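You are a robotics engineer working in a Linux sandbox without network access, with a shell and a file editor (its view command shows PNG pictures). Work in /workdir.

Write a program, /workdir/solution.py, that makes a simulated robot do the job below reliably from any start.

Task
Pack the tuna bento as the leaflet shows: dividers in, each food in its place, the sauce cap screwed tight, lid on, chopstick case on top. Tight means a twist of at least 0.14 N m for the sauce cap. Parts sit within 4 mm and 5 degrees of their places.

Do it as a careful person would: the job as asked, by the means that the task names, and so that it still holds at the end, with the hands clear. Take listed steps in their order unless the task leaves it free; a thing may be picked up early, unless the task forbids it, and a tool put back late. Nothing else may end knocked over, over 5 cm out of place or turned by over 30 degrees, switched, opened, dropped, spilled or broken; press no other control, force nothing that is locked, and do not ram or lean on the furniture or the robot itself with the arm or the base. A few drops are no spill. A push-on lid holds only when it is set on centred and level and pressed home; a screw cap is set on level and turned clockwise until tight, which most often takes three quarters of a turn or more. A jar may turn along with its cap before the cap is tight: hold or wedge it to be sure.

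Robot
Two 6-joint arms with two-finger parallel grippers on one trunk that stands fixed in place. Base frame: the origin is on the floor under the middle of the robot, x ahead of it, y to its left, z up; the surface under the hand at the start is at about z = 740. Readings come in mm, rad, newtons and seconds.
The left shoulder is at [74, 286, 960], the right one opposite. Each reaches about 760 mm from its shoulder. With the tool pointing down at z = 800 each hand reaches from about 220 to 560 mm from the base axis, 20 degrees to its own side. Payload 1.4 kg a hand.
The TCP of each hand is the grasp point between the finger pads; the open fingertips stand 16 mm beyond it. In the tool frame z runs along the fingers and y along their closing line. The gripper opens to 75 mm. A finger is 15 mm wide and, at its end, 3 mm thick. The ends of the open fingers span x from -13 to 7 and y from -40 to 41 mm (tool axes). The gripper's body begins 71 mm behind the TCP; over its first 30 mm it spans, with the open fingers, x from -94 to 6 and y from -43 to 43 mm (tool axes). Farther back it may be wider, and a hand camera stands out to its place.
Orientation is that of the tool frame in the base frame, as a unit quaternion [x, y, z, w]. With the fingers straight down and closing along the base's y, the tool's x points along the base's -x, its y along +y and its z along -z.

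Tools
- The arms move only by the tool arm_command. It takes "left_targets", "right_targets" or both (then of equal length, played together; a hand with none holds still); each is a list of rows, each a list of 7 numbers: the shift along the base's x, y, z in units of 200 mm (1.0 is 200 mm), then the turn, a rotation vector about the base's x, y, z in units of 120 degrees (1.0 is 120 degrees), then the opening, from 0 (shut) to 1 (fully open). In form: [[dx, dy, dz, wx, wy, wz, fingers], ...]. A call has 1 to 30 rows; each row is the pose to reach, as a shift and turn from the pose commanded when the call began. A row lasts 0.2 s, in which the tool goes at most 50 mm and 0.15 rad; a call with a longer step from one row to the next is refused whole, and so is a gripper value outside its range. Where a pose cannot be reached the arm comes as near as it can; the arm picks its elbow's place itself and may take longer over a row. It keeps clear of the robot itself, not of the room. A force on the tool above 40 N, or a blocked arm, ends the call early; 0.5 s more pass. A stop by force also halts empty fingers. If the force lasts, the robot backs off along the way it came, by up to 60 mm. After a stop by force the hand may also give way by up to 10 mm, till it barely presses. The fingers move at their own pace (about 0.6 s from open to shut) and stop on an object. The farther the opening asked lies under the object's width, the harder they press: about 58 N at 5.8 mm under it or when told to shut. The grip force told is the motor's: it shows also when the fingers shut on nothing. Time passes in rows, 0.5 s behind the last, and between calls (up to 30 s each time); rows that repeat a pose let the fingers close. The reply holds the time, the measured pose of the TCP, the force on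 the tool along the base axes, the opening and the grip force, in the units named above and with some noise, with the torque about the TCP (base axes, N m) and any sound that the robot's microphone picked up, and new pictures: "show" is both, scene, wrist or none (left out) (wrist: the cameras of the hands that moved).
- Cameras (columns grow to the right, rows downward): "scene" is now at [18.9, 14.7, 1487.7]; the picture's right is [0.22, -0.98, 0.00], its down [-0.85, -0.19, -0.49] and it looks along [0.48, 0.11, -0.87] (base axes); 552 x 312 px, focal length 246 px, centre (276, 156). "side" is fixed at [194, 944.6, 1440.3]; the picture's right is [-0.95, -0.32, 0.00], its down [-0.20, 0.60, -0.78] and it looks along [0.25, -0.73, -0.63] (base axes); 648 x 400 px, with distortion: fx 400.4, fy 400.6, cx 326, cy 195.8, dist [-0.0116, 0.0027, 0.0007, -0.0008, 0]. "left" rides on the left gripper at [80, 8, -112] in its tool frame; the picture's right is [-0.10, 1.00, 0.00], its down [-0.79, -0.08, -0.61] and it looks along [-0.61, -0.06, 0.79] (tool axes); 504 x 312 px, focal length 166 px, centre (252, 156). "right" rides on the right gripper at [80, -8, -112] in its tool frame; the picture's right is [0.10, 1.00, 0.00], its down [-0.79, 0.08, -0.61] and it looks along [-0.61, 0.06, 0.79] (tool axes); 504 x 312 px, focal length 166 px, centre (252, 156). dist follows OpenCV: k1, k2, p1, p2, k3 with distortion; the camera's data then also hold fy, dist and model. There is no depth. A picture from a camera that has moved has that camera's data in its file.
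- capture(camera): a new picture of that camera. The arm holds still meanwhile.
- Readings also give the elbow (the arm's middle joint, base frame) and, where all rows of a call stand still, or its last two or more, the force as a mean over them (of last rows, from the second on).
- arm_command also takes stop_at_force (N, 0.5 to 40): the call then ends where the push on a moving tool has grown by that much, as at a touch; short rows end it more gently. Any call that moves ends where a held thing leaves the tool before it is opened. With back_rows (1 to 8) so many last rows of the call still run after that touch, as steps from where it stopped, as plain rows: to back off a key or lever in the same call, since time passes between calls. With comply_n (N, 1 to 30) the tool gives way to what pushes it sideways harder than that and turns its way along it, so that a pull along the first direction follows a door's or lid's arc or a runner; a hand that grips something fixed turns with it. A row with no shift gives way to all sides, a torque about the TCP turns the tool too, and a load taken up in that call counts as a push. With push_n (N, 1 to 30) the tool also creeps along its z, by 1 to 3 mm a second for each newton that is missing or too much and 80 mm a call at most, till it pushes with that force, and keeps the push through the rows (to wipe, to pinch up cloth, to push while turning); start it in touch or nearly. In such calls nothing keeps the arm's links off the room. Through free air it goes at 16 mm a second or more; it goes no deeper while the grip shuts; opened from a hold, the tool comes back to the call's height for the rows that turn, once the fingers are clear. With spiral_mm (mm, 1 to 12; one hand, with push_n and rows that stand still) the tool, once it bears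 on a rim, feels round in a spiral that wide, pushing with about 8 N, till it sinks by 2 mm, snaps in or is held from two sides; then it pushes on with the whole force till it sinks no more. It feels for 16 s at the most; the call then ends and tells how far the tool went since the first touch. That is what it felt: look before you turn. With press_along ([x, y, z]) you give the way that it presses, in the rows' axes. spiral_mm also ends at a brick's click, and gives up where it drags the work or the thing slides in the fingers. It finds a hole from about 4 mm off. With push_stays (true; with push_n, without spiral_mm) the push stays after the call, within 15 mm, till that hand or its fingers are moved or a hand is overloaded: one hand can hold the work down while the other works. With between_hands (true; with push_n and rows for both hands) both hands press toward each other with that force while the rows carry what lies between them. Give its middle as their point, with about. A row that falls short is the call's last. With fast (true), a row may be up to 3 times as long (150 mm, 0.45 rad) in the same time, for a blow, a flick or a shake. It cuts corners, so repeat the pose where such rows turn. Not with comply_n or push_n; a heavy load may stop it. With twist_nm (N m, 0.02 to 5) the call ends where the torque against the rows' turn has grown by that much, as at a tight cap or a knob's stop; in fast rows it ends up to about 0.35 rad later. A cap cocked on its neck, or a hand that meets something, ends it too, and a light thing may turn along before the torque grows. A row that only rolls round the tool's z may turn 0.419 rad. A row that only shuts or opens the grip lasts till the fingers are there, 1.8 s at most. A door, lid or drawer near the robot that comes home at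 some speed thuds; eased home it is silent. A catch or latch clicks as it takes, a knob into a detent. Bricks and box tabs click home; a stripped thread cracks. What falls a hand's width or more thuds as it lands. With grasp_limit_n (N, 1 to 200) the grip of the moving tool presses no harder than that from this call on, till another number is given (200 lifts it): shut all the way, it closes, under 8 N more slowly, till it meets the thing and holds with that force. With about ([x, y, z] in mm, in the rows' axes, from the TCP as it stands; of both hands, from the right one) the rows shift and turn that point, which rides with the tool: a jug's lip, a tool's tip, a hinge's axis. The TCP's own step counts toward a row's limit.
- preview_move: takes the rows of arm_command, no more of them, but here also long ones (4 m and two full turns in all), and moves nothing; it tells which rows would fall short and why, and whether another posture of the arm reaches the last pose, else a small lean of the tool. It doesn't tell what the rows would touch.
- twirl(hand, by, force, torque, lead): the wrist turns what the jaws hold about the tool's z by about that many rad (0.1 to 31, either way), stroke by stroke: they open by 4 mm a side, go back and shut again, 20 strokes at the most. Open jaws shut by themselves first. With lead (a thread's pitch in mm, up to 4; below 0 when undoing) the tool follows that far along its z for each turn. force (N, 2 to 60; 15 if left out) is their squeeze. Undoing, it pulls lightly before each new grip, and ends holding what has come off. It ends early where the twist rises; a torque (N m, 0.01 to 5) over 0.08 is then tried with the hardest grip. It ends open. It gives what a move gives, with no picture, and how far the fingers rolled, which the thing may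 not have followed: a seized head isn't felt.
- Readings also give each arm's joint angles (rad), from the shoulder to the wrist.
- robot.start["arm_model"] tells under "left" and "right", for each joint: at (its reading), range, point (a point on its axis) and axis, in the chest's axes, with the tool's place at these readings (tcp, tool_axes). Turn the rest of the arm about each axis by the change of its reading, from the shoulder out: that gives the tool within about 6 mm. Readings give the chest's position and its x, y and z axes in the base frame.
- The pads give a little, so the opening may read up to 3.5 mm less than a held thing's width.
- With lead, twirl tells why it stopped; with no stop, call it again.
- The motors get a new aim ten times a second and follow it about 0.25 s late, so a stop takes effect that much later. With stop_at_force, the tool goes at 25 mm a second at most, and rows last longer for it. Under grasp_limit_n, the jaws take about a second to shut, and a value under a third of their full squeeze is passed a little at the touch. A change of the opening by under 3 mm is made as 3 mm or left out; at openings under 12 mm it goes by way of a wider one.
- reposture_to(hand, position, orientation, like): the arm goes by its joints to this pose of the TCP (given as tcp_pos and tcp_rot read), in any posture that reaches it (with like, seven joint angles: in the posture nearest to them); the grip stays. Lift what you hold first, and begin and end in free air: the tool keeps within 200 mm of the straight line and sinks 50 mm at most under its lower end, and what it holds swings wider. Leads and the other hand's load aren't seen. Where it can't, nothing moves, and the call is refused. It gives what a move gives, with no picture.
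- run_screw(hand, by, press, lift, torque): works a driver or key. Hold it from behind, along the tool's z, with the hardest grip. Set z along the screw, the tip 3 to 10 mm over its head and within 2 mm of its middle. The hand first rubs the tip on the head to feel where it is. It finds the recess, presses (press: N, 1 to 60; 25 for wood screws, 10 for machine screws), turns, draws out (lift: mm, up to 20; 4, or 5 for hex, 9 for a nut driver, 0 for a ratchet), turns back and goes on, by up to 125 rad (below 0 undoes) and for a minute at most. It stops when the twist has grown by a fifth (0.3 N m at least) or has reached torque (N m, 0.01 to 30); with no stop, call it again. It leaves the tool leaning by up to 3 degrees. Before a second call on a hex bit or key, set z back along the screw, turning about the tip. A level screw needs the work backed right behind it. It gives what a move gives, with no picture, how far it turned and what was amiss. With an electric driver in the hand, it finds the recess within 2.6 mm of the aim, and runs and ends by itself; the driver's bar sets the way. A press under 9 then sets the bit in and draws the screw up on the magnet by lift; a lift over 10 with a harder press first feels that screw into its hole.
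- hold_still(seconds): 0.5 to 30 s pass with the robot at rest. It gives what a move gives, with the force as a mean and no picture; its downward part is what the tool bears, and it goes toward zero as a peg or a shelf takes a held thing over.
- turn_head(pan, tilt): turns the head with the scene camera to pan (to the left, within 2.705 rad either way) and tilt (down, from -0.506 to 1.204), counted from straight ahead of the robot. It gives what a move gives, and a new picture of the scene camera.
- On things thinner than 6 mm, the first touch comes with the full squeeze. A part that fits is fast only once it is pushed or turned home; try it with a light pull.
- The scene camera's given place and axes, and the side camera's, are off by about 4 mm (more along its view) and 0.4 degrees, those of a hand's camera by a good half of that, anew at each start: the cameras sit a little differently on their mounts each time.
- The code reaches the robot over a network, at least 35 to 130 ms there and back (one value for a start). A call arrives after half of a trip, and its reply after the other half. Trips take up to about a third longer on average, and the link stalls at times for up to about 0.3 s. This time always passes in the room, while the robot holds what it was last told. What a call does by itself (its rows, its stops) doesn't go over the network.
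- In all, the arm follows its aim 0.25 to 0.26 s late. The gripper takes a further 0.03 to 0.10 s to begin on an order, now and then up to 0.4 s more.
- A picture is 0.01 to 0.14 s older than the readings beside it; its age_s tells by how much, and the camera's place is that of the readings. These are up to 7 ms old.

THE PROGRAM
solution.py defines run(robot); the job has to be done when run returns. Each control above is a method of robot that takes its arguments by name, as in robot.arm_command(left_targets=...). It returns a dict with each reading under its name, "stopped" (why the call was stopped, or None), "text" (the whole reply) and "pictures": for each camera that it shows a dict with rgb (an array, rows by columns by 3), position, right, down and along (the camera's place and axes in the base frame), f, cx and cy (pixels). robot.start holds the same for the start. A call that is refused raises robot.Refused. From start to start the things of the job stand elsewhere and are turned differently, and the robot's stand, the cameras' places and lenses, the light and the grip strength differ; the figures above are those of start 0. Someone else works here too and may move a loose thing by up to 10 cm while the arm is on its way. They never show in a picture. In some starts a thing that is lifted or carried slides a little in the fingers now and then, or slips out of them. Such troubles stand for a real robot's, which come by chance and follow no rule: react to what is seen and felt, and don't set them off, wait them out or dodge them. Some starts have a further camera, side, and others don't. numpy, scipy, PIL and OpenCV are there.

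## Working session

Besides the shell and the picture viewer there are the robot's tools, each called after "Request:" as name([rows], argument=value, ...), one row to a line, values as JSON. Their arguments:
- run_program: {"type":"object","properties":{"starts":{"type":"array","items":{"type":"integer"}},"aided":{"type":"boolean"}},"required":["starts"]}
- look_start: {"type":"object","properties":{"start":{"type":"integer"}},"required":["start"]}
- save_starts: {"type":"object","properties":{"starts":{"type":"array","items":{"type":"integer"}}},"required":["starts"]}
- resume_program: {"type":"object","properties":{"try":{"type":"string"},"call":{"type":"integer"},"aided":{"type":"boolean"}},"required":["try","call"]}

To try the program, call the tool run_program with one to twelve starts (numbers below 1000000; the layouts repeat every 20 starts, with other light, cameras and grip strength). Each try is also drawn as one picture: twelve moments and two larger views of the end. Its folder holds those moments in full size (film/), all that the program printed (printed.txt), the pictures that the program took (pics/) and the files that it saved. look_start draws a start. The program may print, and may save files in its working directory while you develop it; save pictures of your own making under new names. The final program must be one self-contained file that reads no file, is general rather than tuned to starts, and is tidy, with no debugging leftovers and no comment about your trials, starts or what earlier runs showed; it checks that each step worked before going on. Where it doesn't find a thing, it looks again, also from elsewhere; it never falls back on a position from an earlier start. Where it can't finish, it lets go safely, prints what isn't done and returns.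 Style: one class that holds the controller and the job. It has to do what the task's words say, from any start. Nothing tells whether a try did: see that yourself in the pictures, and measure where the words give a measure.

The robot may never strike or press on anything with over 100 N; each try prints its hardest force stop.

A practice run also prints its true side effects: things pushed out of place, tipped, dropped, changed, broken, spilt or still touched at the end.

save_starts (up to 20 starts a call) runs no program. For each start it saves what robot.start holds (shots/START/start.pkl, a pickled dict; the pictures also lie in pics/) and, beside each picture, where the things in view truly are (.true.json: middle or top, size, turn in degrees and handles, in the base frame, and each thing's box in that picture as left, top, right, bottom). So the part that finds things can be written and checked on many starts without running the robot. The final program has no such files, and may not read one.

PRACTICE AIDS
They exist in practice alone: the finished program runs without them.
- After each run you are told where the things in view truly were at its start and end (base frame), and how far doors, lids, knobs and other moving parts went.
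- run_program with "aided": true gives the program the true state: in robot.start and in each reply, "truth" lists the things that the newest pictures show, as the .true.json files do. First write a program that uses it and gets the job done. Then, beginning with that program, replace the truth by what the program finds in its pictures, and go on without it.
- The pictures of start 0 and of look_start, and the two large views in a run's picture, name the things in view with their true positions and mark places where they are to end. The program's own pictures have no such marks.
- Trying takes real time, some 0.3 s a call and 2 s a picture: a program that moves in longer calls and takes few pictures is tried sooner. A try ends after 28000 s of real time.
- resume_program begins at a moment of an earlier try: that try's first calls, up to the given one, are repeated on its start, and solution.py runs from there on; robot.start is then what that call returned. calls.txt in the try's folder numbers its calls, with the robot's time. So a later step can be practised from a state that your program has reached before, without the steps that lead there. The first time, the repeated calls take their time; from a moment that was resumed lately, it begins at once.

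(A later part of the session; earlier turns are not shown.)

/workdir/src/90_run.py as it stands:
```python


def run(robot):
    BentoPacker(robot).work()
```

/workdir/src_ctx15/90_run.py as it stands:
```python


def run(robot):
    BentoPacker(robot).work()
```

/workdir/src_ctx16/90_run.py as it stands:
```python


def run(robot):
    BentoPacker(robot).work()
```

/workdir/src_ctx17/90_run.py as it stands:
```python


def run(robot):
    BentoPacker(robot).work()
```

```bash
cd /workdir && ls && wc -l src/* && cat build.sh && cat exp/j1.py | head -120
```

```text
__pycache__
build.sh
ctl.py
dev.py
exp
geo.py
harness.py
kin.py
lg.sh
lib.py
mk.sh
mock.py
mont.py
pics
runs
sb.sh
shots
solution.py
src
src_ctx10
src_ctx11
src_ctx12
src_ctx13
src_ctx14
src_ctx15
src_ctx16
src_ctx17
src_ctx4
src_ctx5
src_ctx6
src_ctx7
src_ctx8
src_ctx9
start0
summ.py
tmp
up.py
    75 src/00_head.py
   106 src/05_arm.py
   161 src/10_shapes.py
   303 src/15_vision.py
    55 src/16_room.py
   106 src/17_match.py
    95 src/18_grips.py
   174 src/20_class.py
   175 src/25_track.py
   296 src/27_find.py
   137 src/30_plan.py
   395 src/35_hands.py
   636 src/40_job.py
     4 src/90_run.py
  2718 total
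#!/bin/bash
# ./build.sh            -> final solution.py ; ./build.sh exp/NAME.py -> solution.py with dev harness
cd /workdir; cat src/[0-8]*.py > lib.py
if [ -z "$1" ]; then cat lib.py src/90_run.py > solution.py
elif [ "$1" != lib ]; then (echo "import os; os.environ['OMP_NUM_THREADS']=os.environ['OPENBLAS_NUM_THREADS']='1'"; cat lib.py harness.py "$1") > solution.py; fi
def experiment(s):
    s.quiet=True; go(s,*resume(s))
```

```bash
cd /workdir && cat src/35_hands.py
```

```text
    def set_room(self, rack):
        """The board, the table, the leaflet and the wall, by the pose of the long divider's place in the rack."""
        rack = shift(*rack[:2, 3], BOARD_Z + 17) @ turn(2, yaw_of(rack))
        self.board = rack @ shift(57.6, 0, -22)
        self.floors = [(self.board, BOARD_HALF, 0), (shift(0, 0, TABLE_Z - 50), np.array([2e3, 2e3, 50]), 0)]
        self.fixtures = [(rack @ shift(x, y, -12), np.array([8.0, 7, 5]), 0)
                         for x, span in ((0, 70), (-38, 49), (-76, 49)) for y in (-span, span)]
        self.leaflet = (rack @ shift(278, 50, -27) @ turn(1, 28 * DEG) @ shift(10, 0, 165), np.array([10.0, 285, 140]), 0)
        self.fixtures += [self.leaflet, (rack @ shift(0, -800, 0), np.array([900.0, 100, 900]), 0),
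                          (shift(0, 0, 700), np.array([165.0, 480, 195]), 0)]
        self.fixtures += [(shift(x, y, 900), np.array([radius, radius, height]), radius)
                          for x, y, radius, height in ((60, 300, 75.0, 140), (60, -300, 75.0, 140), (0, 0, 60.0, 700))]

    # ------------------------------------------------------------ choosing grips and spots

    def crowding(self, tools, widths, thing):
        """How hard it is for the open hand to get to these poses round the thing, and the best openings for it."""
        slack, balls = np.array([[1.5], [4], [7], [10]]), hand_points(0)
        openings = np.minimum(widths + 2 * slack + np.zeros(len(tools)), 75)
        ways = backed(tools, np.array([0, 8, 20, 36])[:, None, None])
        gaps = (distances(carry(ways, opened(balls, openings)), self.solids([thing])) - balls[:, 3]).min(0)
        costs = 0.3 * (5 - gaps.min(-1)).clip(0) + 0.4 * (2.5 - gaps.min(-1)).clip(0) + 0.12 * (15 - gaps[..., -len(BODY_POINTS):].min(-1)).clip(0)
        costs = np.where(np.minimum.accumulate(gaps.min(-1)) > 0.5, costs + 0.08 * (10 - slack), np.inf)[1:]
        return costs.min(0), openings[1 + costs.argmin(0), np.arange(len(tools))]

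    def rough_draws(self, hand, thing, anchors, figures):
        """Seeks grips that come at the thing askew, for where it lies at the end of the arm's reach."""
        low = np.array([-0.85, -0.42, -0.55, -1, 0] if thing.shape.small else [-0.7, 0, -0.26, 0, 0])
        high = np.array([1.25, 0.42, 0.55, 1, 1] if thing.shape.small else [0.9, 0, 0.26, 0, 0])
        rows, draws = self.rng.integers(len(anchors), size=4000), self.rng.uniform(low, high, (4000, 5))
        pose, balls, solids = self.where(thing), hand_points(0, 30), self.solids([thing])
        for step in (0.15, 0.1, 0.06, 0.04, 0.025, 0.015, 0.01):
            poses, _, costs = grip_poses(anchors[rows], figures[rows], draws)
            tools = pose @ poses
            q = self.rough_joints(hand, tools)
            short = norm((forward(hand, inverse(hand, tools)) - tools)[:, :3, 3], axis=1)
            points = carry(tools, opened(balls, figures[rows, 0] + 14))
            gap, margin = (distances(points, solids) - balls[:, 3]).min(1), joint_margin(q)
            costs += 0.5 * short + stretch(q) + 4 * (0.3 - margin).clip(0) + 50 * (0.12 - margin).clip(0)
            costs += 0.4 * (5 - gap).clip(0) + (2.5 - gap).clip(0)
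            best = np.argsort(costs)[:100]
            rows, draws = np.tile(rows[best], 15), np.tile(draws[best], (15, 1))
            draws[100:] = (draws[100:] + step * (high - low) * self.rng.standard_normal((1400, 5))).clip(low, high)
        return rows[:300], draws[:300]

    def grips(self, hand, thing, rough):
        """The grips that this hand can take on the thing, about in the order of their cost."""
        if thing.holder in SIDE:
            if thing.holder == hand:
                yield SimpleNamespace(held=inv(thing.pose), width=self.arms[hand].width, least=0, cost=0)
            return
        pose = self.where(thing)
        anchors, figures = handles(thing.kind, pose)
        rows, pitch = grid(np.arange(len(anchors)), PITCHES)
        draws = np.c_[pitch, np.zeros((len(rows), 4))]
        if rough:
            rows, draws = map(np.concatenate, zip((rows, draws), self.rough_draws(hand, thing, anchors, figures)))
        poses, held, least = grip_poses(anchors[rows], figures[rows], draws)
        least += self.awkwardness(hand, pose @ poses) + 2.5 * thing.ambiguous * (figures[rows, 0] > 40)
        least[np.isinf(self.awkwardness(hand, backed(pose @ poses, HOVER)))] = np.inf
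        for failed in thing.shunned:
            least += 1.5 * (norm(untwist(inv(failed) @ pose @ poses) / [20, 20, 20, 0.5, 0.5, 0.5], axis=1) < 1)
        order = np.argsort(least)[:np.isfinite(least).sum()]
        for first in range(0, len(order), 50):
            some = order[first:first + 50]
            costs, openings = self.crowding(pose @ poses[some], figures[rows[some], 0] + 14 * abs(draws[some, 1]), thing)
            for k, cost, opening in zip(some, costs, openings):
                if np.isfinite(cost):
                    yield SimpleNamespace(pose=poses[k], held=held[k], width=figures[rows[k], 0], opening=opening,
                                          least=least[k], cost=least[k] + cost)

    def plan(self, hand, thing, goals, rough=False, bound=np.inf):
        """The cheapest way to take the thing and set it down at one of the poses that goals(grip) offers."""
        best, worst = None, 50 if thing.holder == hand and not thing.shape.small else np.inf
        for grip in islice(self.grips(hand, thing, rough), 600):
            if grip.least >= bound:
                break
            poses, costs = goals(grip)
            tools = poses @ grip.held
            costs = costs + grip.cost + self.awkwardness(hand, tools)
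            some = np.argsort(costs)[:min(8, (costs < bound).sum())]
            if len(some):
                costs = (costs[some] + self.crowding(tools[some], grip.width, thing)[0].clip(0, worst)
                         + 0.3 * self.awkwardness(hand, shift(z=HOVER) @ tools[some]))
                if costs.min() < bound:
                    bound = costs.min()
                    best = SimpleNamespace(hand=hand, grip=grip, goal=poses[some[costs.argmin()]], cost=bound)
        return best

    def seats(self, thing):
        """The goals that put the thing in its place in the box.  The cap also has to be turned there."""
        poses = self.where(self.box) @ thing.place @ turn(2, np.arange(0, 2 * np.pi, thing.shape.period or np.pi / 12))
        free, rate = (0.11, 35) if thing.kind in CAPPED else (0.3 if thing.shape.period else 0.15, 8)

        def goals(grip):
            cramped = thing is self.cap and max(14 - (self.awkwardness('left', poses @ grip.held) < 1).sum(), 0)
            return poses, rate * max(tilt_of(grip.held @ FLIP) - free, 0) + 0.45 * cramped

        return goals

    def stands(self, thing, up):
        """The goals that stand a small thing on the board for the left hand, with this axis of it upward.
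        Chance has a say once such a move has been of no use."""
        spots = carry(self.board, np.c_[tuple(grid(np.arange(-138, 139, 12), np.arange(-410, 411, 12), [5]))])
        room = distances(spots + [0, 0, 6], self.solids([thing], floor=False))
        costs = (norm(spots[:, :2] - [60, 300], axis=1) - 400).clip(0) / 60 + (48 - room).clip(0) / 8
        costs += (55 - distances(spots, [(self.where(self.box), self.box.shape.half + 20, 0)])).clip(0) / 10
        costs = np.where(room > 32, costs, np.inf)
        if thing.holder != 'left':
            costs += (norm(spots[:, :2] - [60, -300], axis=1) - 440).clip(0) / 80
        chosen = []
        while len(chosen) < 14 and np.isfinite(costs.min()):
            chosen.append(np.r_[spots[costs.argmin()], costs.min()])
            costs[norm(spots - chosen[-1][:3], axis=1) < 35] = np.inf
        x, y, z, costs = np.reshape(chosen, (-1, 4)).T[..., None]
        heading, incline, pitch = grid(np.arange(18) * np.pi / 9, [0, -0.3, 0.3][:3 if thing.ambiguous else 1], PITCHES)
        tools, corners = turn(2, heading) @ turn(0, incline) @ turn(1, pitch) @ FLIP, corner_points(thing.shape)
        costs = costs + abs(incline) + (thing.tries > 1) * self.rng.uniform(0, 3, (len(costs), len(tools)))

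        def goals(grip):
            turns = tools @ inv(grip.held)
            turns[:, :3, 3] = 0
            lean = np.arccos((turns[:, 2, :3] @ up).clip(-1, 1))
            some = lean < np.where(incline, 0.15, 0.42)
            poses = shift(x, y, z - carry(turns[some], corners)[..., 2].min(1)) @ turns[some]
            return poses.reshape(-1, 4, 4), (costs + 6 * lean)[:, some].ravel()

        return goals

    def flat_poses(self, thing, ys):
        """Poses in which a large thing lies level with the board, about the left arm."""
        x, y, yaw = grid(np.arange(-175, 171, 15), ys, np.arange(12) * np.pi / 12)
        return self.board @ shift(x, y, 5 + thing.shape.half[2]) @ turn(2, yaw)

    def footprint(self, thing, poses):
        x, y, z = thing.shape.half
        return carry(poses, np.c_[tuple(grid(np.linspace(-x, x, 13), np.linspace(-y, y, int(y / 10) + 2), [7 - z]))])

    def sidings(self, thing, taken, gone=()):
        """Poses in which the lid or the case lies safely out of the way, and their costs.  taken holds further
        things with the poses that they are to have; those that are gone don't count where they are now."""
        poses = self.flat_poses(thing, np.arange(-150, 640, 15))
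        far = norm(poses[:, :2, 3] - [60, 300], axis=1)
        corners = carry(poses, corner_points(thing.shape, 999))
        local, beyond = carry(inv(self.board), corners), self.beyond_board(corners).max(1)
        on_table = (local[..., 1].min(1) > BOARD_HALF[1] + 8) & (local[..., 1].max(1) < 730)
        on_board = (beyond < -4) | (self.beyond_board(poses[:, :3, 3]) < -45)
        costs = (far - 450).clip(0) / 60 + 0.7 * (on_board & (beyond > 0))
        poses[on_table, 2, 3] += TABLE_Z - BOARD_Z
        keep = (on_table & (local[..., 0].min(1) > -178) | on_board) & (far < 620)
        solids = self.solids([thing, *gone], floor=False) + [(pose, other.shape.half, 0) for other, pose in taken]
        room = distances(self.footprint(thing, poses[keep]), solids).min(1)
        return poses[keep][room > 12], (costs[keep] + (30 - room).clip(0) / 12)[room > 12]

    def clearing(self, berth, things):
        """What it costs to get these things out of the way of a box at this pose, and where they would go."""
        cost, taken = 0, [(self.box, berth)]
        for k, thing in enumerate(things):
            poses, costs = self.sidings(thing, taken, things[:k])
            if not len(poses):
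                return np.inf, taken
            cost, taken = cost + costs.min(), taken + [(thing, poses[costs.argmin()])]
        return cost, taken

    def box_costs(self, poses):
        """How hard it would be for the left hand to fill a box at these poses."""
        u, v, heading = np.array([(u, v, heading) for v in (-43, 43) for u, heading in (
            (-99, 0), (-63, np.pi), (63, 0), (99, np.pi))]).T
        tools = poses[:, None, None] @ shift(u, v) @ turn(2, heading) @ turn(1, np.array([[0], [0.2], [-0.2]])) @ FLIP
        costs = self.awkwardness('left', tools) + [[0], [0.5], [0.5]]
        across = poses[:, None, None] @ shift([-40, 40], 0, 13) @ turn(2, np.array([[1], [-1]]) * np.pi / 2) @ FLIP
        costs = np.c_[costs.min(1), self.awkwardness('left', across).min(1)].clip(0, 8)
        return 2 * costs.mean(1) + costs.max(1)

    # ------------------------------------------------------------ taking and setting down

    def confirm(self, view, thing):
        """Observes the thing, allowing for a small shift if it isn't where it was."""
        if self.observe(view, thing):
            return True
        before, size = self.cov.copy(), thing.shape.half.max()
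        if thing.holder in SIDE:
            self.cov[np.ix_(thing.rows, thing.rows)] += 25 * self.arms[thing.holder].sliding
        else:
            flat = thing.shape.small or self.beyond_board(carry(self.where(thing), corner_points(thing.shape, 60))).max() < 0
            self.loosen(thing, 5, *(0, 0) if flat else (2, 2 / size), 4 / size)
        if self.observe(view, thing):
            return True
        self.cov = before
        return False

    def mistrust(self, thing):
        """Something is amiss at this thing: it is to be looked at anew, and so is what may have got next to it."""
        for other in self.known():
            near = norm((self.where(other) - self.where(thing))[:3, 3]) < 150
            other.doubtful = other.doubtful or other is thing or near and other.shape.small and other.holder is None

    def obscure(self, thing, hand):
        """A red divider doesn't show against the box's red lining, and the fingers hide too much of a food that they hold."""
        if thing.kind.endswith('divider'):
            return self.in_box(carry(self.where(thing), corner_points(thing.shape, 60))).any()
        return thing.holder == hand and thing.shape.small and thing.kind not in CAPPED

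    def look(self, hand, needed=(), others=()):
        """Takes a picture in which the needed things have to be seen; the others are observed if they show."""
        view = self.picture(hand)
        for thing in others:
            if self.obscure(thing, hand):
                continue
            if thing.holder == hand or self.shown(view, thing) > 0.4:
                self.confirm(view, thing)
        for thing in needed:
            if not self.confirm(view, thing):
                thing.doubtful = True
                raise RuntimeError(f'the {thing.kind} is not where it was')
        return view

    def look_round(self, view, point, without):
        """Checks on the small things near this point."""
        for thing in self.known(without):
            loose = thing.holder not in SIDE and (not thing.seated or thing is self.pot)
            if thing.shape.small and loose and norm(self.where(thing)[:2, 3] - point[:2]) < 85:
                if self.shown(view, thing) > 0.85 and not self.confirm(view, thing) and thing.holder is None:
                    thing.doubtful = True

    def aim(self, hand, target, watch, tolerance=FINE, looks=3):
        """Brings the tool to target(), looking anew at the watched things after each move."""
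        self.look(hand, others=watch)
        for _ in range(looks):
            if abs(self.miss(hand, target()) / tolerance).max() < 1.2:
                break
            self.settle(hand, target(), tolerance)
            self.look(hand, others=watch)

    def reach(self, hand, tool, opening=None):
        self.use(hand)
        if not self.travel(hand, self.joints_for(hand, tool), opening):
            raise RuntimeError(f'the {hand} hand finds no free way')

    def approach(self, hand, tool, speed=50):
        if not self.slide(hand, tool, speed):
            raise RuntimeError(f'the {hand} hand was stopped on its way')

    def withdraw(self, hand, distance=HOVER):
        """Draws the hand up.  At the end of its reach it goes partly along its fingers, or leans outward."""
        tool = self.tool(hand)
        axis = np.cross(unit(tool[:3, 3] - [60, 300 * SIDE[hand], tool[2, 3]]), [0, 0, 1]) @ tool[:3, :3]
        for lean in (0, 0.08, 0.16, 0.25, 0.4):
            for goal in (backed(tool, distance), backed(tool, distance / 2) @ shift(z=-distance / 2)):
                if self.slide(hand, goal @ twist(np.r_[0, 0, 0, lean * axis])):
                    return

    def fingers(self, hand, opening, **options):
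        arm = self.arms[hand]
        if arm.command is None:
            self.regain_command(hand)
        self.play(hand, [arm.command] * 3, opening, **options)
        return arm.width

    def grasp(self, hand, thing, grip):
        """Closes on the thing; its pose is from now on kept in the tool's frame."""
        arm, askew = self.arms[hand], abs(untwist(inv(grip.pose) @ grip.held)[3:])
        width = self.fingers(hand, 0, grasp_limit_n=SQUEEZE.get(thing.kind, SOFT_SQUEEZE))
        give = 5 if thing.kind in SQUEEZE else 9
        if not max(grip.width - give, 0.8) < width < grip.width + 3.5 + 25 * askew.sum():
            self.fingers(hand, grip.opening)
            self.mistrust(thing)
            raise RuntimeError(f'the fingers did not close on the {thing.kind} as they should')
        slip = untwist(inv(self.tool(hand)) @ self.where(thing) @ grip.pose) * [1, 0, 1, 0, 1, 0]
        pose = twist(slip) @ inv(grip.held)
        lever = np.eye(6)
        lever[:3, 3:] = np.cross(pose[:3, 3], np.eye(3))
        lever = np.kron(np.eye(2), pose[:3, :3].T) @ lever
        size = max(thing.shape.half.max(), 25)
        wobble = np.array([0.5 / size + 0.005, 1.2 / size, 0.3 / size]) + 0.7 * askew
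        cov, arm.sliding = (lever @ np.diag(np.square(spreads)) @ lever.T
                            for spreads in ([0.8, 0.4, 0.9, *wobble], [0.4, 0.1, 1.0, 0.002, 0.9 / size, 0.002]))
        for each in (cov, arm.sliding) * (not thing.shape.period):
            each[5], each[:, 5] = 0, 0
        self.assume(thing, self.tool(hand) @ pose, cov, hand)
        arm.hold = max(0.55 * grip.width if grip.width > 10 else 0, 0.7)
        if thing.kind == 'rice ball' and askew.sum() >= 0.1:
            thing.ambiguous = True
        if thing.ambiguous and grip.width < 40:
            self.gauge(thing, grip, askew.sum() < 0.1)
        thing.tumbled = thing.doubtful = thing.seated = False
        thing.shunned, thing.misses = [], 0

    def gauge(self, thing, grip, straight_on):
        """A thing that looks the same on its side is then narrower between the pads.  One that is held by its
        corners is wider; it is taken to be rolled a little, so that it gets set down off that edge."""
        arm, roll = self.arms[thing.holder], np.eye(4)
        width = arm.width + 0.25 * arm.squeeze
        if width > 2 * thing.shape.half[0] + 2:
            roll = turn(1, 0.3)
        elif straight_on:
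            thing.ambiguous = False
            roll = turn(1, np.pi / 2 * ((width < NARROW[thing.kind]) != (grip.width < NARROW[thing.kind])))
        axes, cov = np.kron(np.eye(2), roll[:3, :3]), self.cov[np.ix_(thing.rows, thing.rows)]
        self.assume(thing, self.where(thing) @ roll, axes.T @ cov @ axes, thing.holder)
        arm.sliding = axes.T @ arm.sliding @ axes

    def find_end(self, hand, divider):
        """Looks straight down on a divider's end, which tells where it is along its length."""
        eye = (inv(self.where(divider)) @ self.tool(hand) @ CAMERA_MOUNT[hand])[0, 3]
        way = self.where(divider)[:3, 0] * (np.sign(eye) * (divider.shape.half[0] + 8) - eye)
        self.slide(hand, shift(*way) @ self.tool(hand))
        view = self.look(hand, [divider])
        off = lengthwise(view, divider.shape, inv(self.camera(view)) @ self.where(divider))
        if abs(off) > 2:
            divider.pose = divider.pose @ shift(off)
            self.cov[divider.rows[0], divider.rows[0]] += 6

    def take(self, thing, way):
        """Comes down on the thing and closes the fingers on it."""
        hand, grip = way.hand, way.grip
        at = lambda up: backed(self.where(thing) @ grip.pose, up)
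        by_box = thing is not self.box and distances(at(0)[:3, 3], [(self.where(self.box), self.box.shape.half, 0)]) < 59
        watch = [self.box] * bool(by_box) + [thing]
        self.reach(hand, at(HOVER), grip.opening)
        fresh, self.examined = self.examined is thing, None
        view = self.look(hand, [thing] * (not fresh), watch if fresh else watch[:-1])
        self.look_round(view, self.where(thing)[:3, 3], [thing])
        if thing in self.dividers and not fallen(thing.kind, self.where(thing)):
            self.find_end(hand, thing)
        if np.isinf(self.crowding(at(0)[None], grip.width, thing)[0] + self.awkwardness(hand, at(0))):
            raise RuntimeError(f'the {thing.kind} has to be taken another way')
        thing.shunned.append(at(0))
        top = carry(self.where(thing), corner_points(thing.shape))[:, 2].max()
        near = min(top + 7 - (at(0) @ [0, 0, 16, 1])[2], HOVER - 10)
        self.approach(hand, at(near))
        self.aim(hand, lambda: at(near), watch, FINE * max(1, (grip.opening - grip.width) / 9))
        self.approach(hand, at(0), 40)
        self.aim(hand, lambda: at(0), watch, FINE * 1.3, 1)
        if norm(self.miss(hand, at(0))[:3]) > 6:
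            self.mistrust(thing)
            raise RuntimeError(f'the fingers do not get round the {thing.kind}')
        thing.origin = self.where(thing)
        self.grasp(hand, thing, grip)

    def pick(self, thing, way):
        if thing.holder != way.hand:
            self.take(thing, way)
            self.withdraw(way.hand, HOVER + 25 * (thing is self.box))
            self.arms[way.hand].lifted = self.tool(way.hand)
            if not self.obscure(thing, way.hand):
                self.look_at_load(way.hand)

    def look_at_load(self, hand, needed=()):
        """Things may slide in the fingers on the way: sees anew how the held one lies."""
        thing = self.held(hand)
        self.cov[np.ix_(thing.rows, thing.rows)] += self.arms[hand].sliding
        return self.look(hand, needed, [thing])

    def over(self, hand, goal, holder, up):
        """The tool's pose that holds its load this far over a goal, given in the holder's frame."""
        return self.frame(holder) @ shift(z=up) @ goal @ inv(self.held(hand).pose)

    def release(self, hand, goal, holder, sideways):
        """Lets go of the load, which is taken to come to rest level at about the goal, and draws back."""
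        thing, arm = self.held(hand), self.arms[hand]
        cost, opening = self.crowding(self.tool(hand)[None] @ shift(z=-2), arm.width, thing)
        goal, size = self.frame(holder) @ goal, thing.shape.half.max()
        level, height = levelled(thing.shape, goal)
        pose = shift(*self.where(thing)[:2, 3], carry(goal, corner_points(thing.shape))[:, 2].min() + height)
        pose = pose @ turn(2, yaw_of(self.where(thing) @ inv(goal))) @ shift(*-level[:3, 3]) @ level
        self.assume(thing, pose, self.spread(thing, pose, sideways, 0.5, min(0.6 / size, 0.01), sideways / size), holder)
        if holder == 'box':
            self.loosen(self.box, 0.5, 0, 0, 0.004)
        self.fingers(hand, opening[0] if np.isfinite(cost[0]) else arm.width + 7)
        self.withdraw(hand)

    def set_down(self, hand, goal):
        """Sets the load down on the board or the table."""
        thing = self.held(hand)
        self.reach(hand, self.over(hand, goal, None, HOVER + 25 * (thing is self.box)))
        self.take_bearings(self.look_at_load(hand))
        if thing is self.box:
            goal = shift(*0.7 * (goal - self.where(thing))[:2, 3]) @ goal
        self.approach(hand, self.over(hand, goal, None, 8))
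        if thing is not self.box:
            self.settle(hand, self.over(hand, goal, None, 8), FINE * [3, 3, 1.3, 3, 3, 3])
        self.approach(hand, self.over(hand, goal, None, -3 * (thing is self.box)), 25)
        self.leave(hand, goal)

    def leave(self, hand, goal):
        """Lets go of the load on the board or the table, and sees that it stays there."""
        thing = self.held(hand)
        self.release(hand, goal, None, 4)
        if not thing.shape.small:
            pose = self.where(thing)
            self.assume(thing, *self.resting(thing, pose, levelled(thing.shape, pose)[1])[0])
        thing.doubtful = thing.tumbled = not self.confirm(self.picture(hand), thing)
```

```bash
cd /workdir && cat src/00_head.py src/20_class.py
```

```text
"""Packs the tuna bento as its leaflet shows.

The left arm assembles; the right arm hands it the things that lie beyond its reach.  The arms' readings
are a few degrees off, so one Kalman filter estimates their errors together with the places of all things,
from the edges of known shapes in the hand cameras' pictures.  Lengths are in mm, angles in rad.
"""
from contextlib import suppress
from itertools import islice
from types import SimpleNamespace

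import cv2
import numpy as np
from numpy.linalg import inv, norm
from scipy.spatial.transform import Rotation

DEG = np.pi / 180
TABLE_Z, BOARD_Z = 740.0, 750.0
BOARD_HALF = np.array([161.4, 441, 5])


# ---------------------------------------------------------------- rigid poses (4 x 4, any leading axes)

def shift(x=0.0, y=0.0, z=0.0):
    out = np.zeros(np.broadcast(x, y, z).shape + (4, 4)) + np.eye(4)
    out[..., 0, 3], out[..., 1, 3], out[..., 2, 3] = x, y, z
    return out


def turn(axis, angle):
    a, b = (axis + 1) % 3, (axis + 2) % 3
    out = np.zeros(np.shape(angle) + (4, 4)) + np.eye(4)
    out[..., a, a] = out[..., b, b] = np.cos(angle)
    out[..., b, a], out[..., a, b] = np.sin(angle), -np.sin(angle)
    return out


def twist(step):
    """The pose for a shift and a rotation vector."""
    step = np.array(step, float)
    out = shift(step[..., 0], step[..., 1], step[..., 2])
    spin = Rotation.from_rotvec(step[..., 3:].reshape(-1, 3))
    out[..., :3, :3] = spin.as_matrix().reshape(step.shape[:-1] + (3, 3))
    return out


def untwist(pose):
    spin = Rotation.from_matrix(pose[..., :3, :3].reshape(-1, 3, 3)).as_rotvec()
    return np.concatenate([pose[..., :3, 3], spin.reshape(pose.shape[:-2] + (3,))], -1)


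def carry(pose, points):
    return points @ np.swapaxes(pose[..., :3, :3], -1, -2) + pose[..., None, :3, 3]


def unit(vectors):
    return vectors / (norm(vectors, axis=-1, keepdims=True) + 1e-9)


def yaw_of(pose):
    return np.arctan2(pose[..., 1, 0] - pose[..., 0, 1], pose[..., 0, 0] + pose[..., 1, 1])


def tilt_of(pose):
    return np.arccos(np.clip(pose[..., 2, 2], -1, 1))


def wrap(angle, period=2 * np.pi):
    return (angle + period / 2) % period - period / 2


def grid(*axes):
    """All combinations of the axes' values, one flat array for each axis."""
    return [values.ravel() for values in np.meshgrid(*axes, indexing='ij')]


# ---------------------------------------------------------------- the controller and the job

KINDS = (['box', 'lid', 'case', 'long divider'] + ['short divider'] * 2 + ['tuna'] * 3 + ['omelette'] * 2
         + ['rice ball'] * 2 + ['ginger cup', 'bean cup'] + ['roll'] * 2 + ['pot', 'cap'])
PARKED = {'left': np.array([1.25, -0.15, 1.5, 1.4, 0, 0]), 'right': np.array([-0.15, -0.4, 1.3, 1.4, 0, 0])}
JOINT_LEVER = np.array([400, 450, 450, 250, 180, 120])
# How far a joint may jump as it breaks loose, backward and forward.
JOINT_JOLT = np.array([[2, 9, 5, 4, 2.5, 2.5], [2, 5, 5, 4, 2.5, 2.5]]) / 1e3
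JOINT_CHOICES = np.c_[tuple(grid(*[[0, 1]] * 6))][1:]


class BentoPacker:
    def __init__(self, robot):
        self.robot = robot
        self.rng = np.random.default_rng(0)
        self.arms = {hand: SimpleNamespace(q=None, goal=None, command=None, slack=np.zeros(6), errors=ERROR_MEAN.copy(),
                                           width=75.0, squeeze=0, opening=75.0, margin=45, hold=0, sliding=None, lifted=None,
                                           gaps=[], pace=1.0, rows=np.arange(36) + 36 * k)
                     for k, hand in enumerate(SIDE)}
        self.things = [SimpleNamespace(number=k, kind=kind, shape=SHAPES[kind], pose=None, holder=None, origin=None,
                                       place=None, seated=False, doubtful=False, tumbled=False, ambiguous=False,
                                       ignored=False, heading=np.zeros(3), shunned=[], tries=0, misses=0,
                                       rows=np.arange(6) + 72 + 6 * k)
                       for k, kind in enumerate(KINDS)]
        self.box, self.lid, self.case, *self.dividers = self.things[:6]
        self.pot, self.cap = self.things[-2:]
        self.cov = np.diag(np.r_[ERROR_SPREAD, ERROR_SPREAD, np.zeros(6 * len(KINDS))]**2)
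        self.gains, self.blurs, self.fixtures, self.floors, self.board, self.leaflet = {}, {}, [], [], None, None
        self.front, self.examined, self.packed, self.box_cost = np.eye(4), None, [], np.inf
        self.capping = self.tight = False
        self.take_readings(robot.start)

    # ------------------------------------------------------------ moving the arms

    def take_readings(self, reply):
        for hand, arm in self.arms.items():
            angles, side = reply[hand + '_joint angles'], SIDE[hand]
            tool = forward(hand, [-side * angles[0], angles[1], angles[3], angles[4],
                                  side * (angles[5] - np.pi / 2), side * angles[6]])
            tool[:3, 3] = reply[hand + '_tcp_pos']
            self.joints_moved(arm, inverse(hand, tool))
            arm.width, arm.squeeze = reply[hand + '_width'], reply[hand + '_grip_force']
        return reply

    def joints_moved(self, arm, q):
        """Follows the joints' play; the wandering part of the errors is forgotten with the way covered."""
        if arm.q is not None:
            moved = np.sign(q - arm.q) * np.maximum(abs(q - arm.q) - 0.0015, 0)
            arm.slack = np.clip(arm.slack + moved / 0.003, -1, 1)
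            kept, rows = np.exp(-norm(moved) / 0.6 - 0.2 * np.minimum(abs(moved) / 0.01, 1)), arm.rows[WANDER]
            arm.errors[WANDER] *= kept
            self.cov[rows] *= kept[:, None]
            self.cov[:, rows] *= kept
            self.cov[rows, rows] += (1 - kept**2) * ERROR_SPREAD[WANDER]**2
        arm.q = q
        if arm.command is None:
            arm.goal = q

    def tool(self, hand):
        arm = self.arms[hand]
        return true_tool(hand, arm.q, arm.slack, arm.errors)

    def joints_for(self, hand, tools):
        """The readings at which the tool truly has these poses, coming from where the arm is."""
        arm, q = self.arms[hand], inverse(hand, tools)
        for _ in range(3):
            slack = np.clip(arm.slack + (q - arm.q) / 0.006, -1, 1)
            q = inverse(hand, forward(hand, q) @ inv(true_tool(hand, q, slack, arm.errors)) @ tools)
        return q

    def regain_command(self, hand):
        """Rows count from the commanded pose, which is unknown at the start and after a stop: set it anew."""
        arm = self.arms[hand]
        q = np.clip(arm.q, JOINT_LOW, JOINT_HIGH)
        tool = forward(hand, q - JOINT_SINK)
        arm.command, arm.goal = q, q
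        try:
            self.take_readings(self.robot.reposture_to(hand=hand, position=tool[:3, 3].tolist(),
                                                       orientation=Rotation.from_matrix(tool[:3, :3]).as_quat().tolist()))
        except self.robot.Refused:
            arm.command = arm.q + JOINT_SINK

    def play(self, hand, commands, opening=None, **options):
        """Runs the arm through these joint commands; returns the last reply, or None if it was stopped."""
        arm = self.arms[hand]
        if arm.command is None:
            self.regain_command(hand)
        arm.opening = arm.opening if opening is None else float(np.clip(opening, 0, 75))
        dense = [arm.command]
        for q in commands:
            step = untwist(inv(forward(hand, dense[-1])) @ forward(hand, q))
            count = int(max(norm(step[:3]) / 44, norm(step[3:]) / 0.135, abs(q - dense[-1]).max() / 0.15)) + 1
            dense += list(np.linspace(dense[-1], q, count + 1)[1:])
        for first in range(1, len(dense), 30):
            start, tools = (forward(hand, q - JOINT_SINK) for q in (arm.command, dense[first:first + 30]))
            rows = np.c_[(tools - start)[:, :3, 3] / 200, untwist(tools @ inv(start))[:, 3:] / (120 * DEG),
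                         np.full(len(tools), arm.opening / 75)]
            reply = self.take_readings(self.robot.arm_command(**{hand + '_targets': rows.tolist()}, **options))
            arm.command = dense[first + len(tools) - 1]
            if reply['stopped'] or 'push_n' in options or any('out of reach' in key for key in reply):
                for each in self.arms.values():
                    each.command, each.goal = None, each.q
                reply = None
                break
        self.check_hold(hand)
        return reply

    def check_hold(self, hand):
        arm, thing = self.arms[hand], self.held(hand)
        if thing is not None and arm.width < arm.hold:
            pose = self.where(thing)
            self.assume(thing, shift(z=BOARD_Z + thing.shape.half[2] - pose[2, 3]) @ pose, np.eye(6))
            thing.doubtful = thing.tumbled = True
            raise RuntimeError(f'the {thing.kind} slipped out of the fingers')

    def follow(self, hand, path, opening=None, rest=2, **options):
        """Follows a path of readings, each joint led by as much as friction holds it back."""
        arm = self.arms[hand]
        if arm.command is None:
            self.regain_command(hand)
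        path = np.vstack([arm.goal, path])
        lag = friction_lag(hand, path)
        lead, commands = np.clip((arm.command - arm.goal) / lag[0], -1, 1), []
        for k in range(1, len(path)):
            lead = np.clip(lead + (path[k] - path[k - 1]) / 0.004, -1, 1)
            commands.append(path[k] + lead * lag[k])
        arm.goal = path[-1]
        return self.play(hand, commands + commands[-1:] * rest, opening, **options)

    def sweep(self, hand, way, pace):
        """A path by the joints through these angles, which slows down towards each of them."""
        path = [self.arms[hand].goal]
        for goal in way:
            start = path[-1]
            step = untwist(inv(forward(hand, start)) @ forward(hand, goal))
            count = max(norm(step[:3]) / 34, norm(step[3:]) / 0.11, abs(goal - start).max() / 0.11) / pace
            if count > 0.05:
                share = np.r_[np.linspace(0, 1 - 0.4 / max(count, 1), int(count) + 2)[1:], 1]
                path += list(start + share[:, None] * (goal - start))
        return path[1:] + path[-1:]

    def miss(self, hand, target):
        return untwist(inv(self.tool(hand)) @ target)

    def settle(self, hand, target, tolerance, tries=6):
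        """Works the tool up to this pose against the joints' friction, moving as few joints as will do.
        An outstretched arm swings past its aim, and is then given smaller steps."""
        arm, tolerance = self.arms[hand], np.array(tolerance)
        for _ in range(tries):
            miss = self.miss(hand, target) / tolerance
            if arm.command is None or abs(miss).max() < 1:
                break
            slopes = (untwist(inv(forward(hand, arm.q)) @ forward(hand, arm.q + 1e-5 * np.eye(6))) / tolerance).T * 1e5
            some = slopes * JOINT_CHOICES[:, None]
            ways = np.linalg.solve(np.swapaxes(some, 1, 2) @ some + 400 * np.eye(6), (miss @ some)[..., None])[..., 0]
            jolt = (JOINT_CHOICES * (norm(slopes, axis=0) * JOINT_JOLT[(ways > 0) * 1, np.arange(6)])**2).sum(1)
            way = arm.pace * ways[np.argmin(((ways @ slopes.T - miss)**2).sum(1) + 0.4 * jolt)]
            sign, lag = np.sign(way), friction_lag(hand, arm.q) * (0.7 + 0.3 * arm.pace)
            lead = np.clip(sign * (arm.command - arm.q) + np.maximum(0.002, 0.6 * abs(way)),
                           lag + arm.errors[12:18] * (1 - sign * arm.slack) + abs(way), 1.4 * lag + 0.012 + abs(way))
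            self.play(hand, [np.where(sign, arm.q + sign * lead, arm.command)] * 3)
            before, after = (miss * tolerance)[:3], self.miss(hand, target)[:3]
            swung = norm(before) > 3.5 and after @ before < -0.6 * before @ before
            arm.pace = np.clip(arm.pace * (0.45 if swung else 1.25), 0.2, 1)
        self.relax(hand)

    def relax(self, hand):
        """Takes the strain off joints that stick far behind their command, lest they jump later."""
        arm = self.arms[hand]
        lag = friction_lag(hand, arm.q)
        if arm.command is not None and (abs(arm.command - arm.q) > 1.15 * lag).any():
            self.play(hand, [np.clip(arm.command, arm.q - 0.7 * lag, arm.q + 0.7 * lag)])
        arm.goal = arm.q
```

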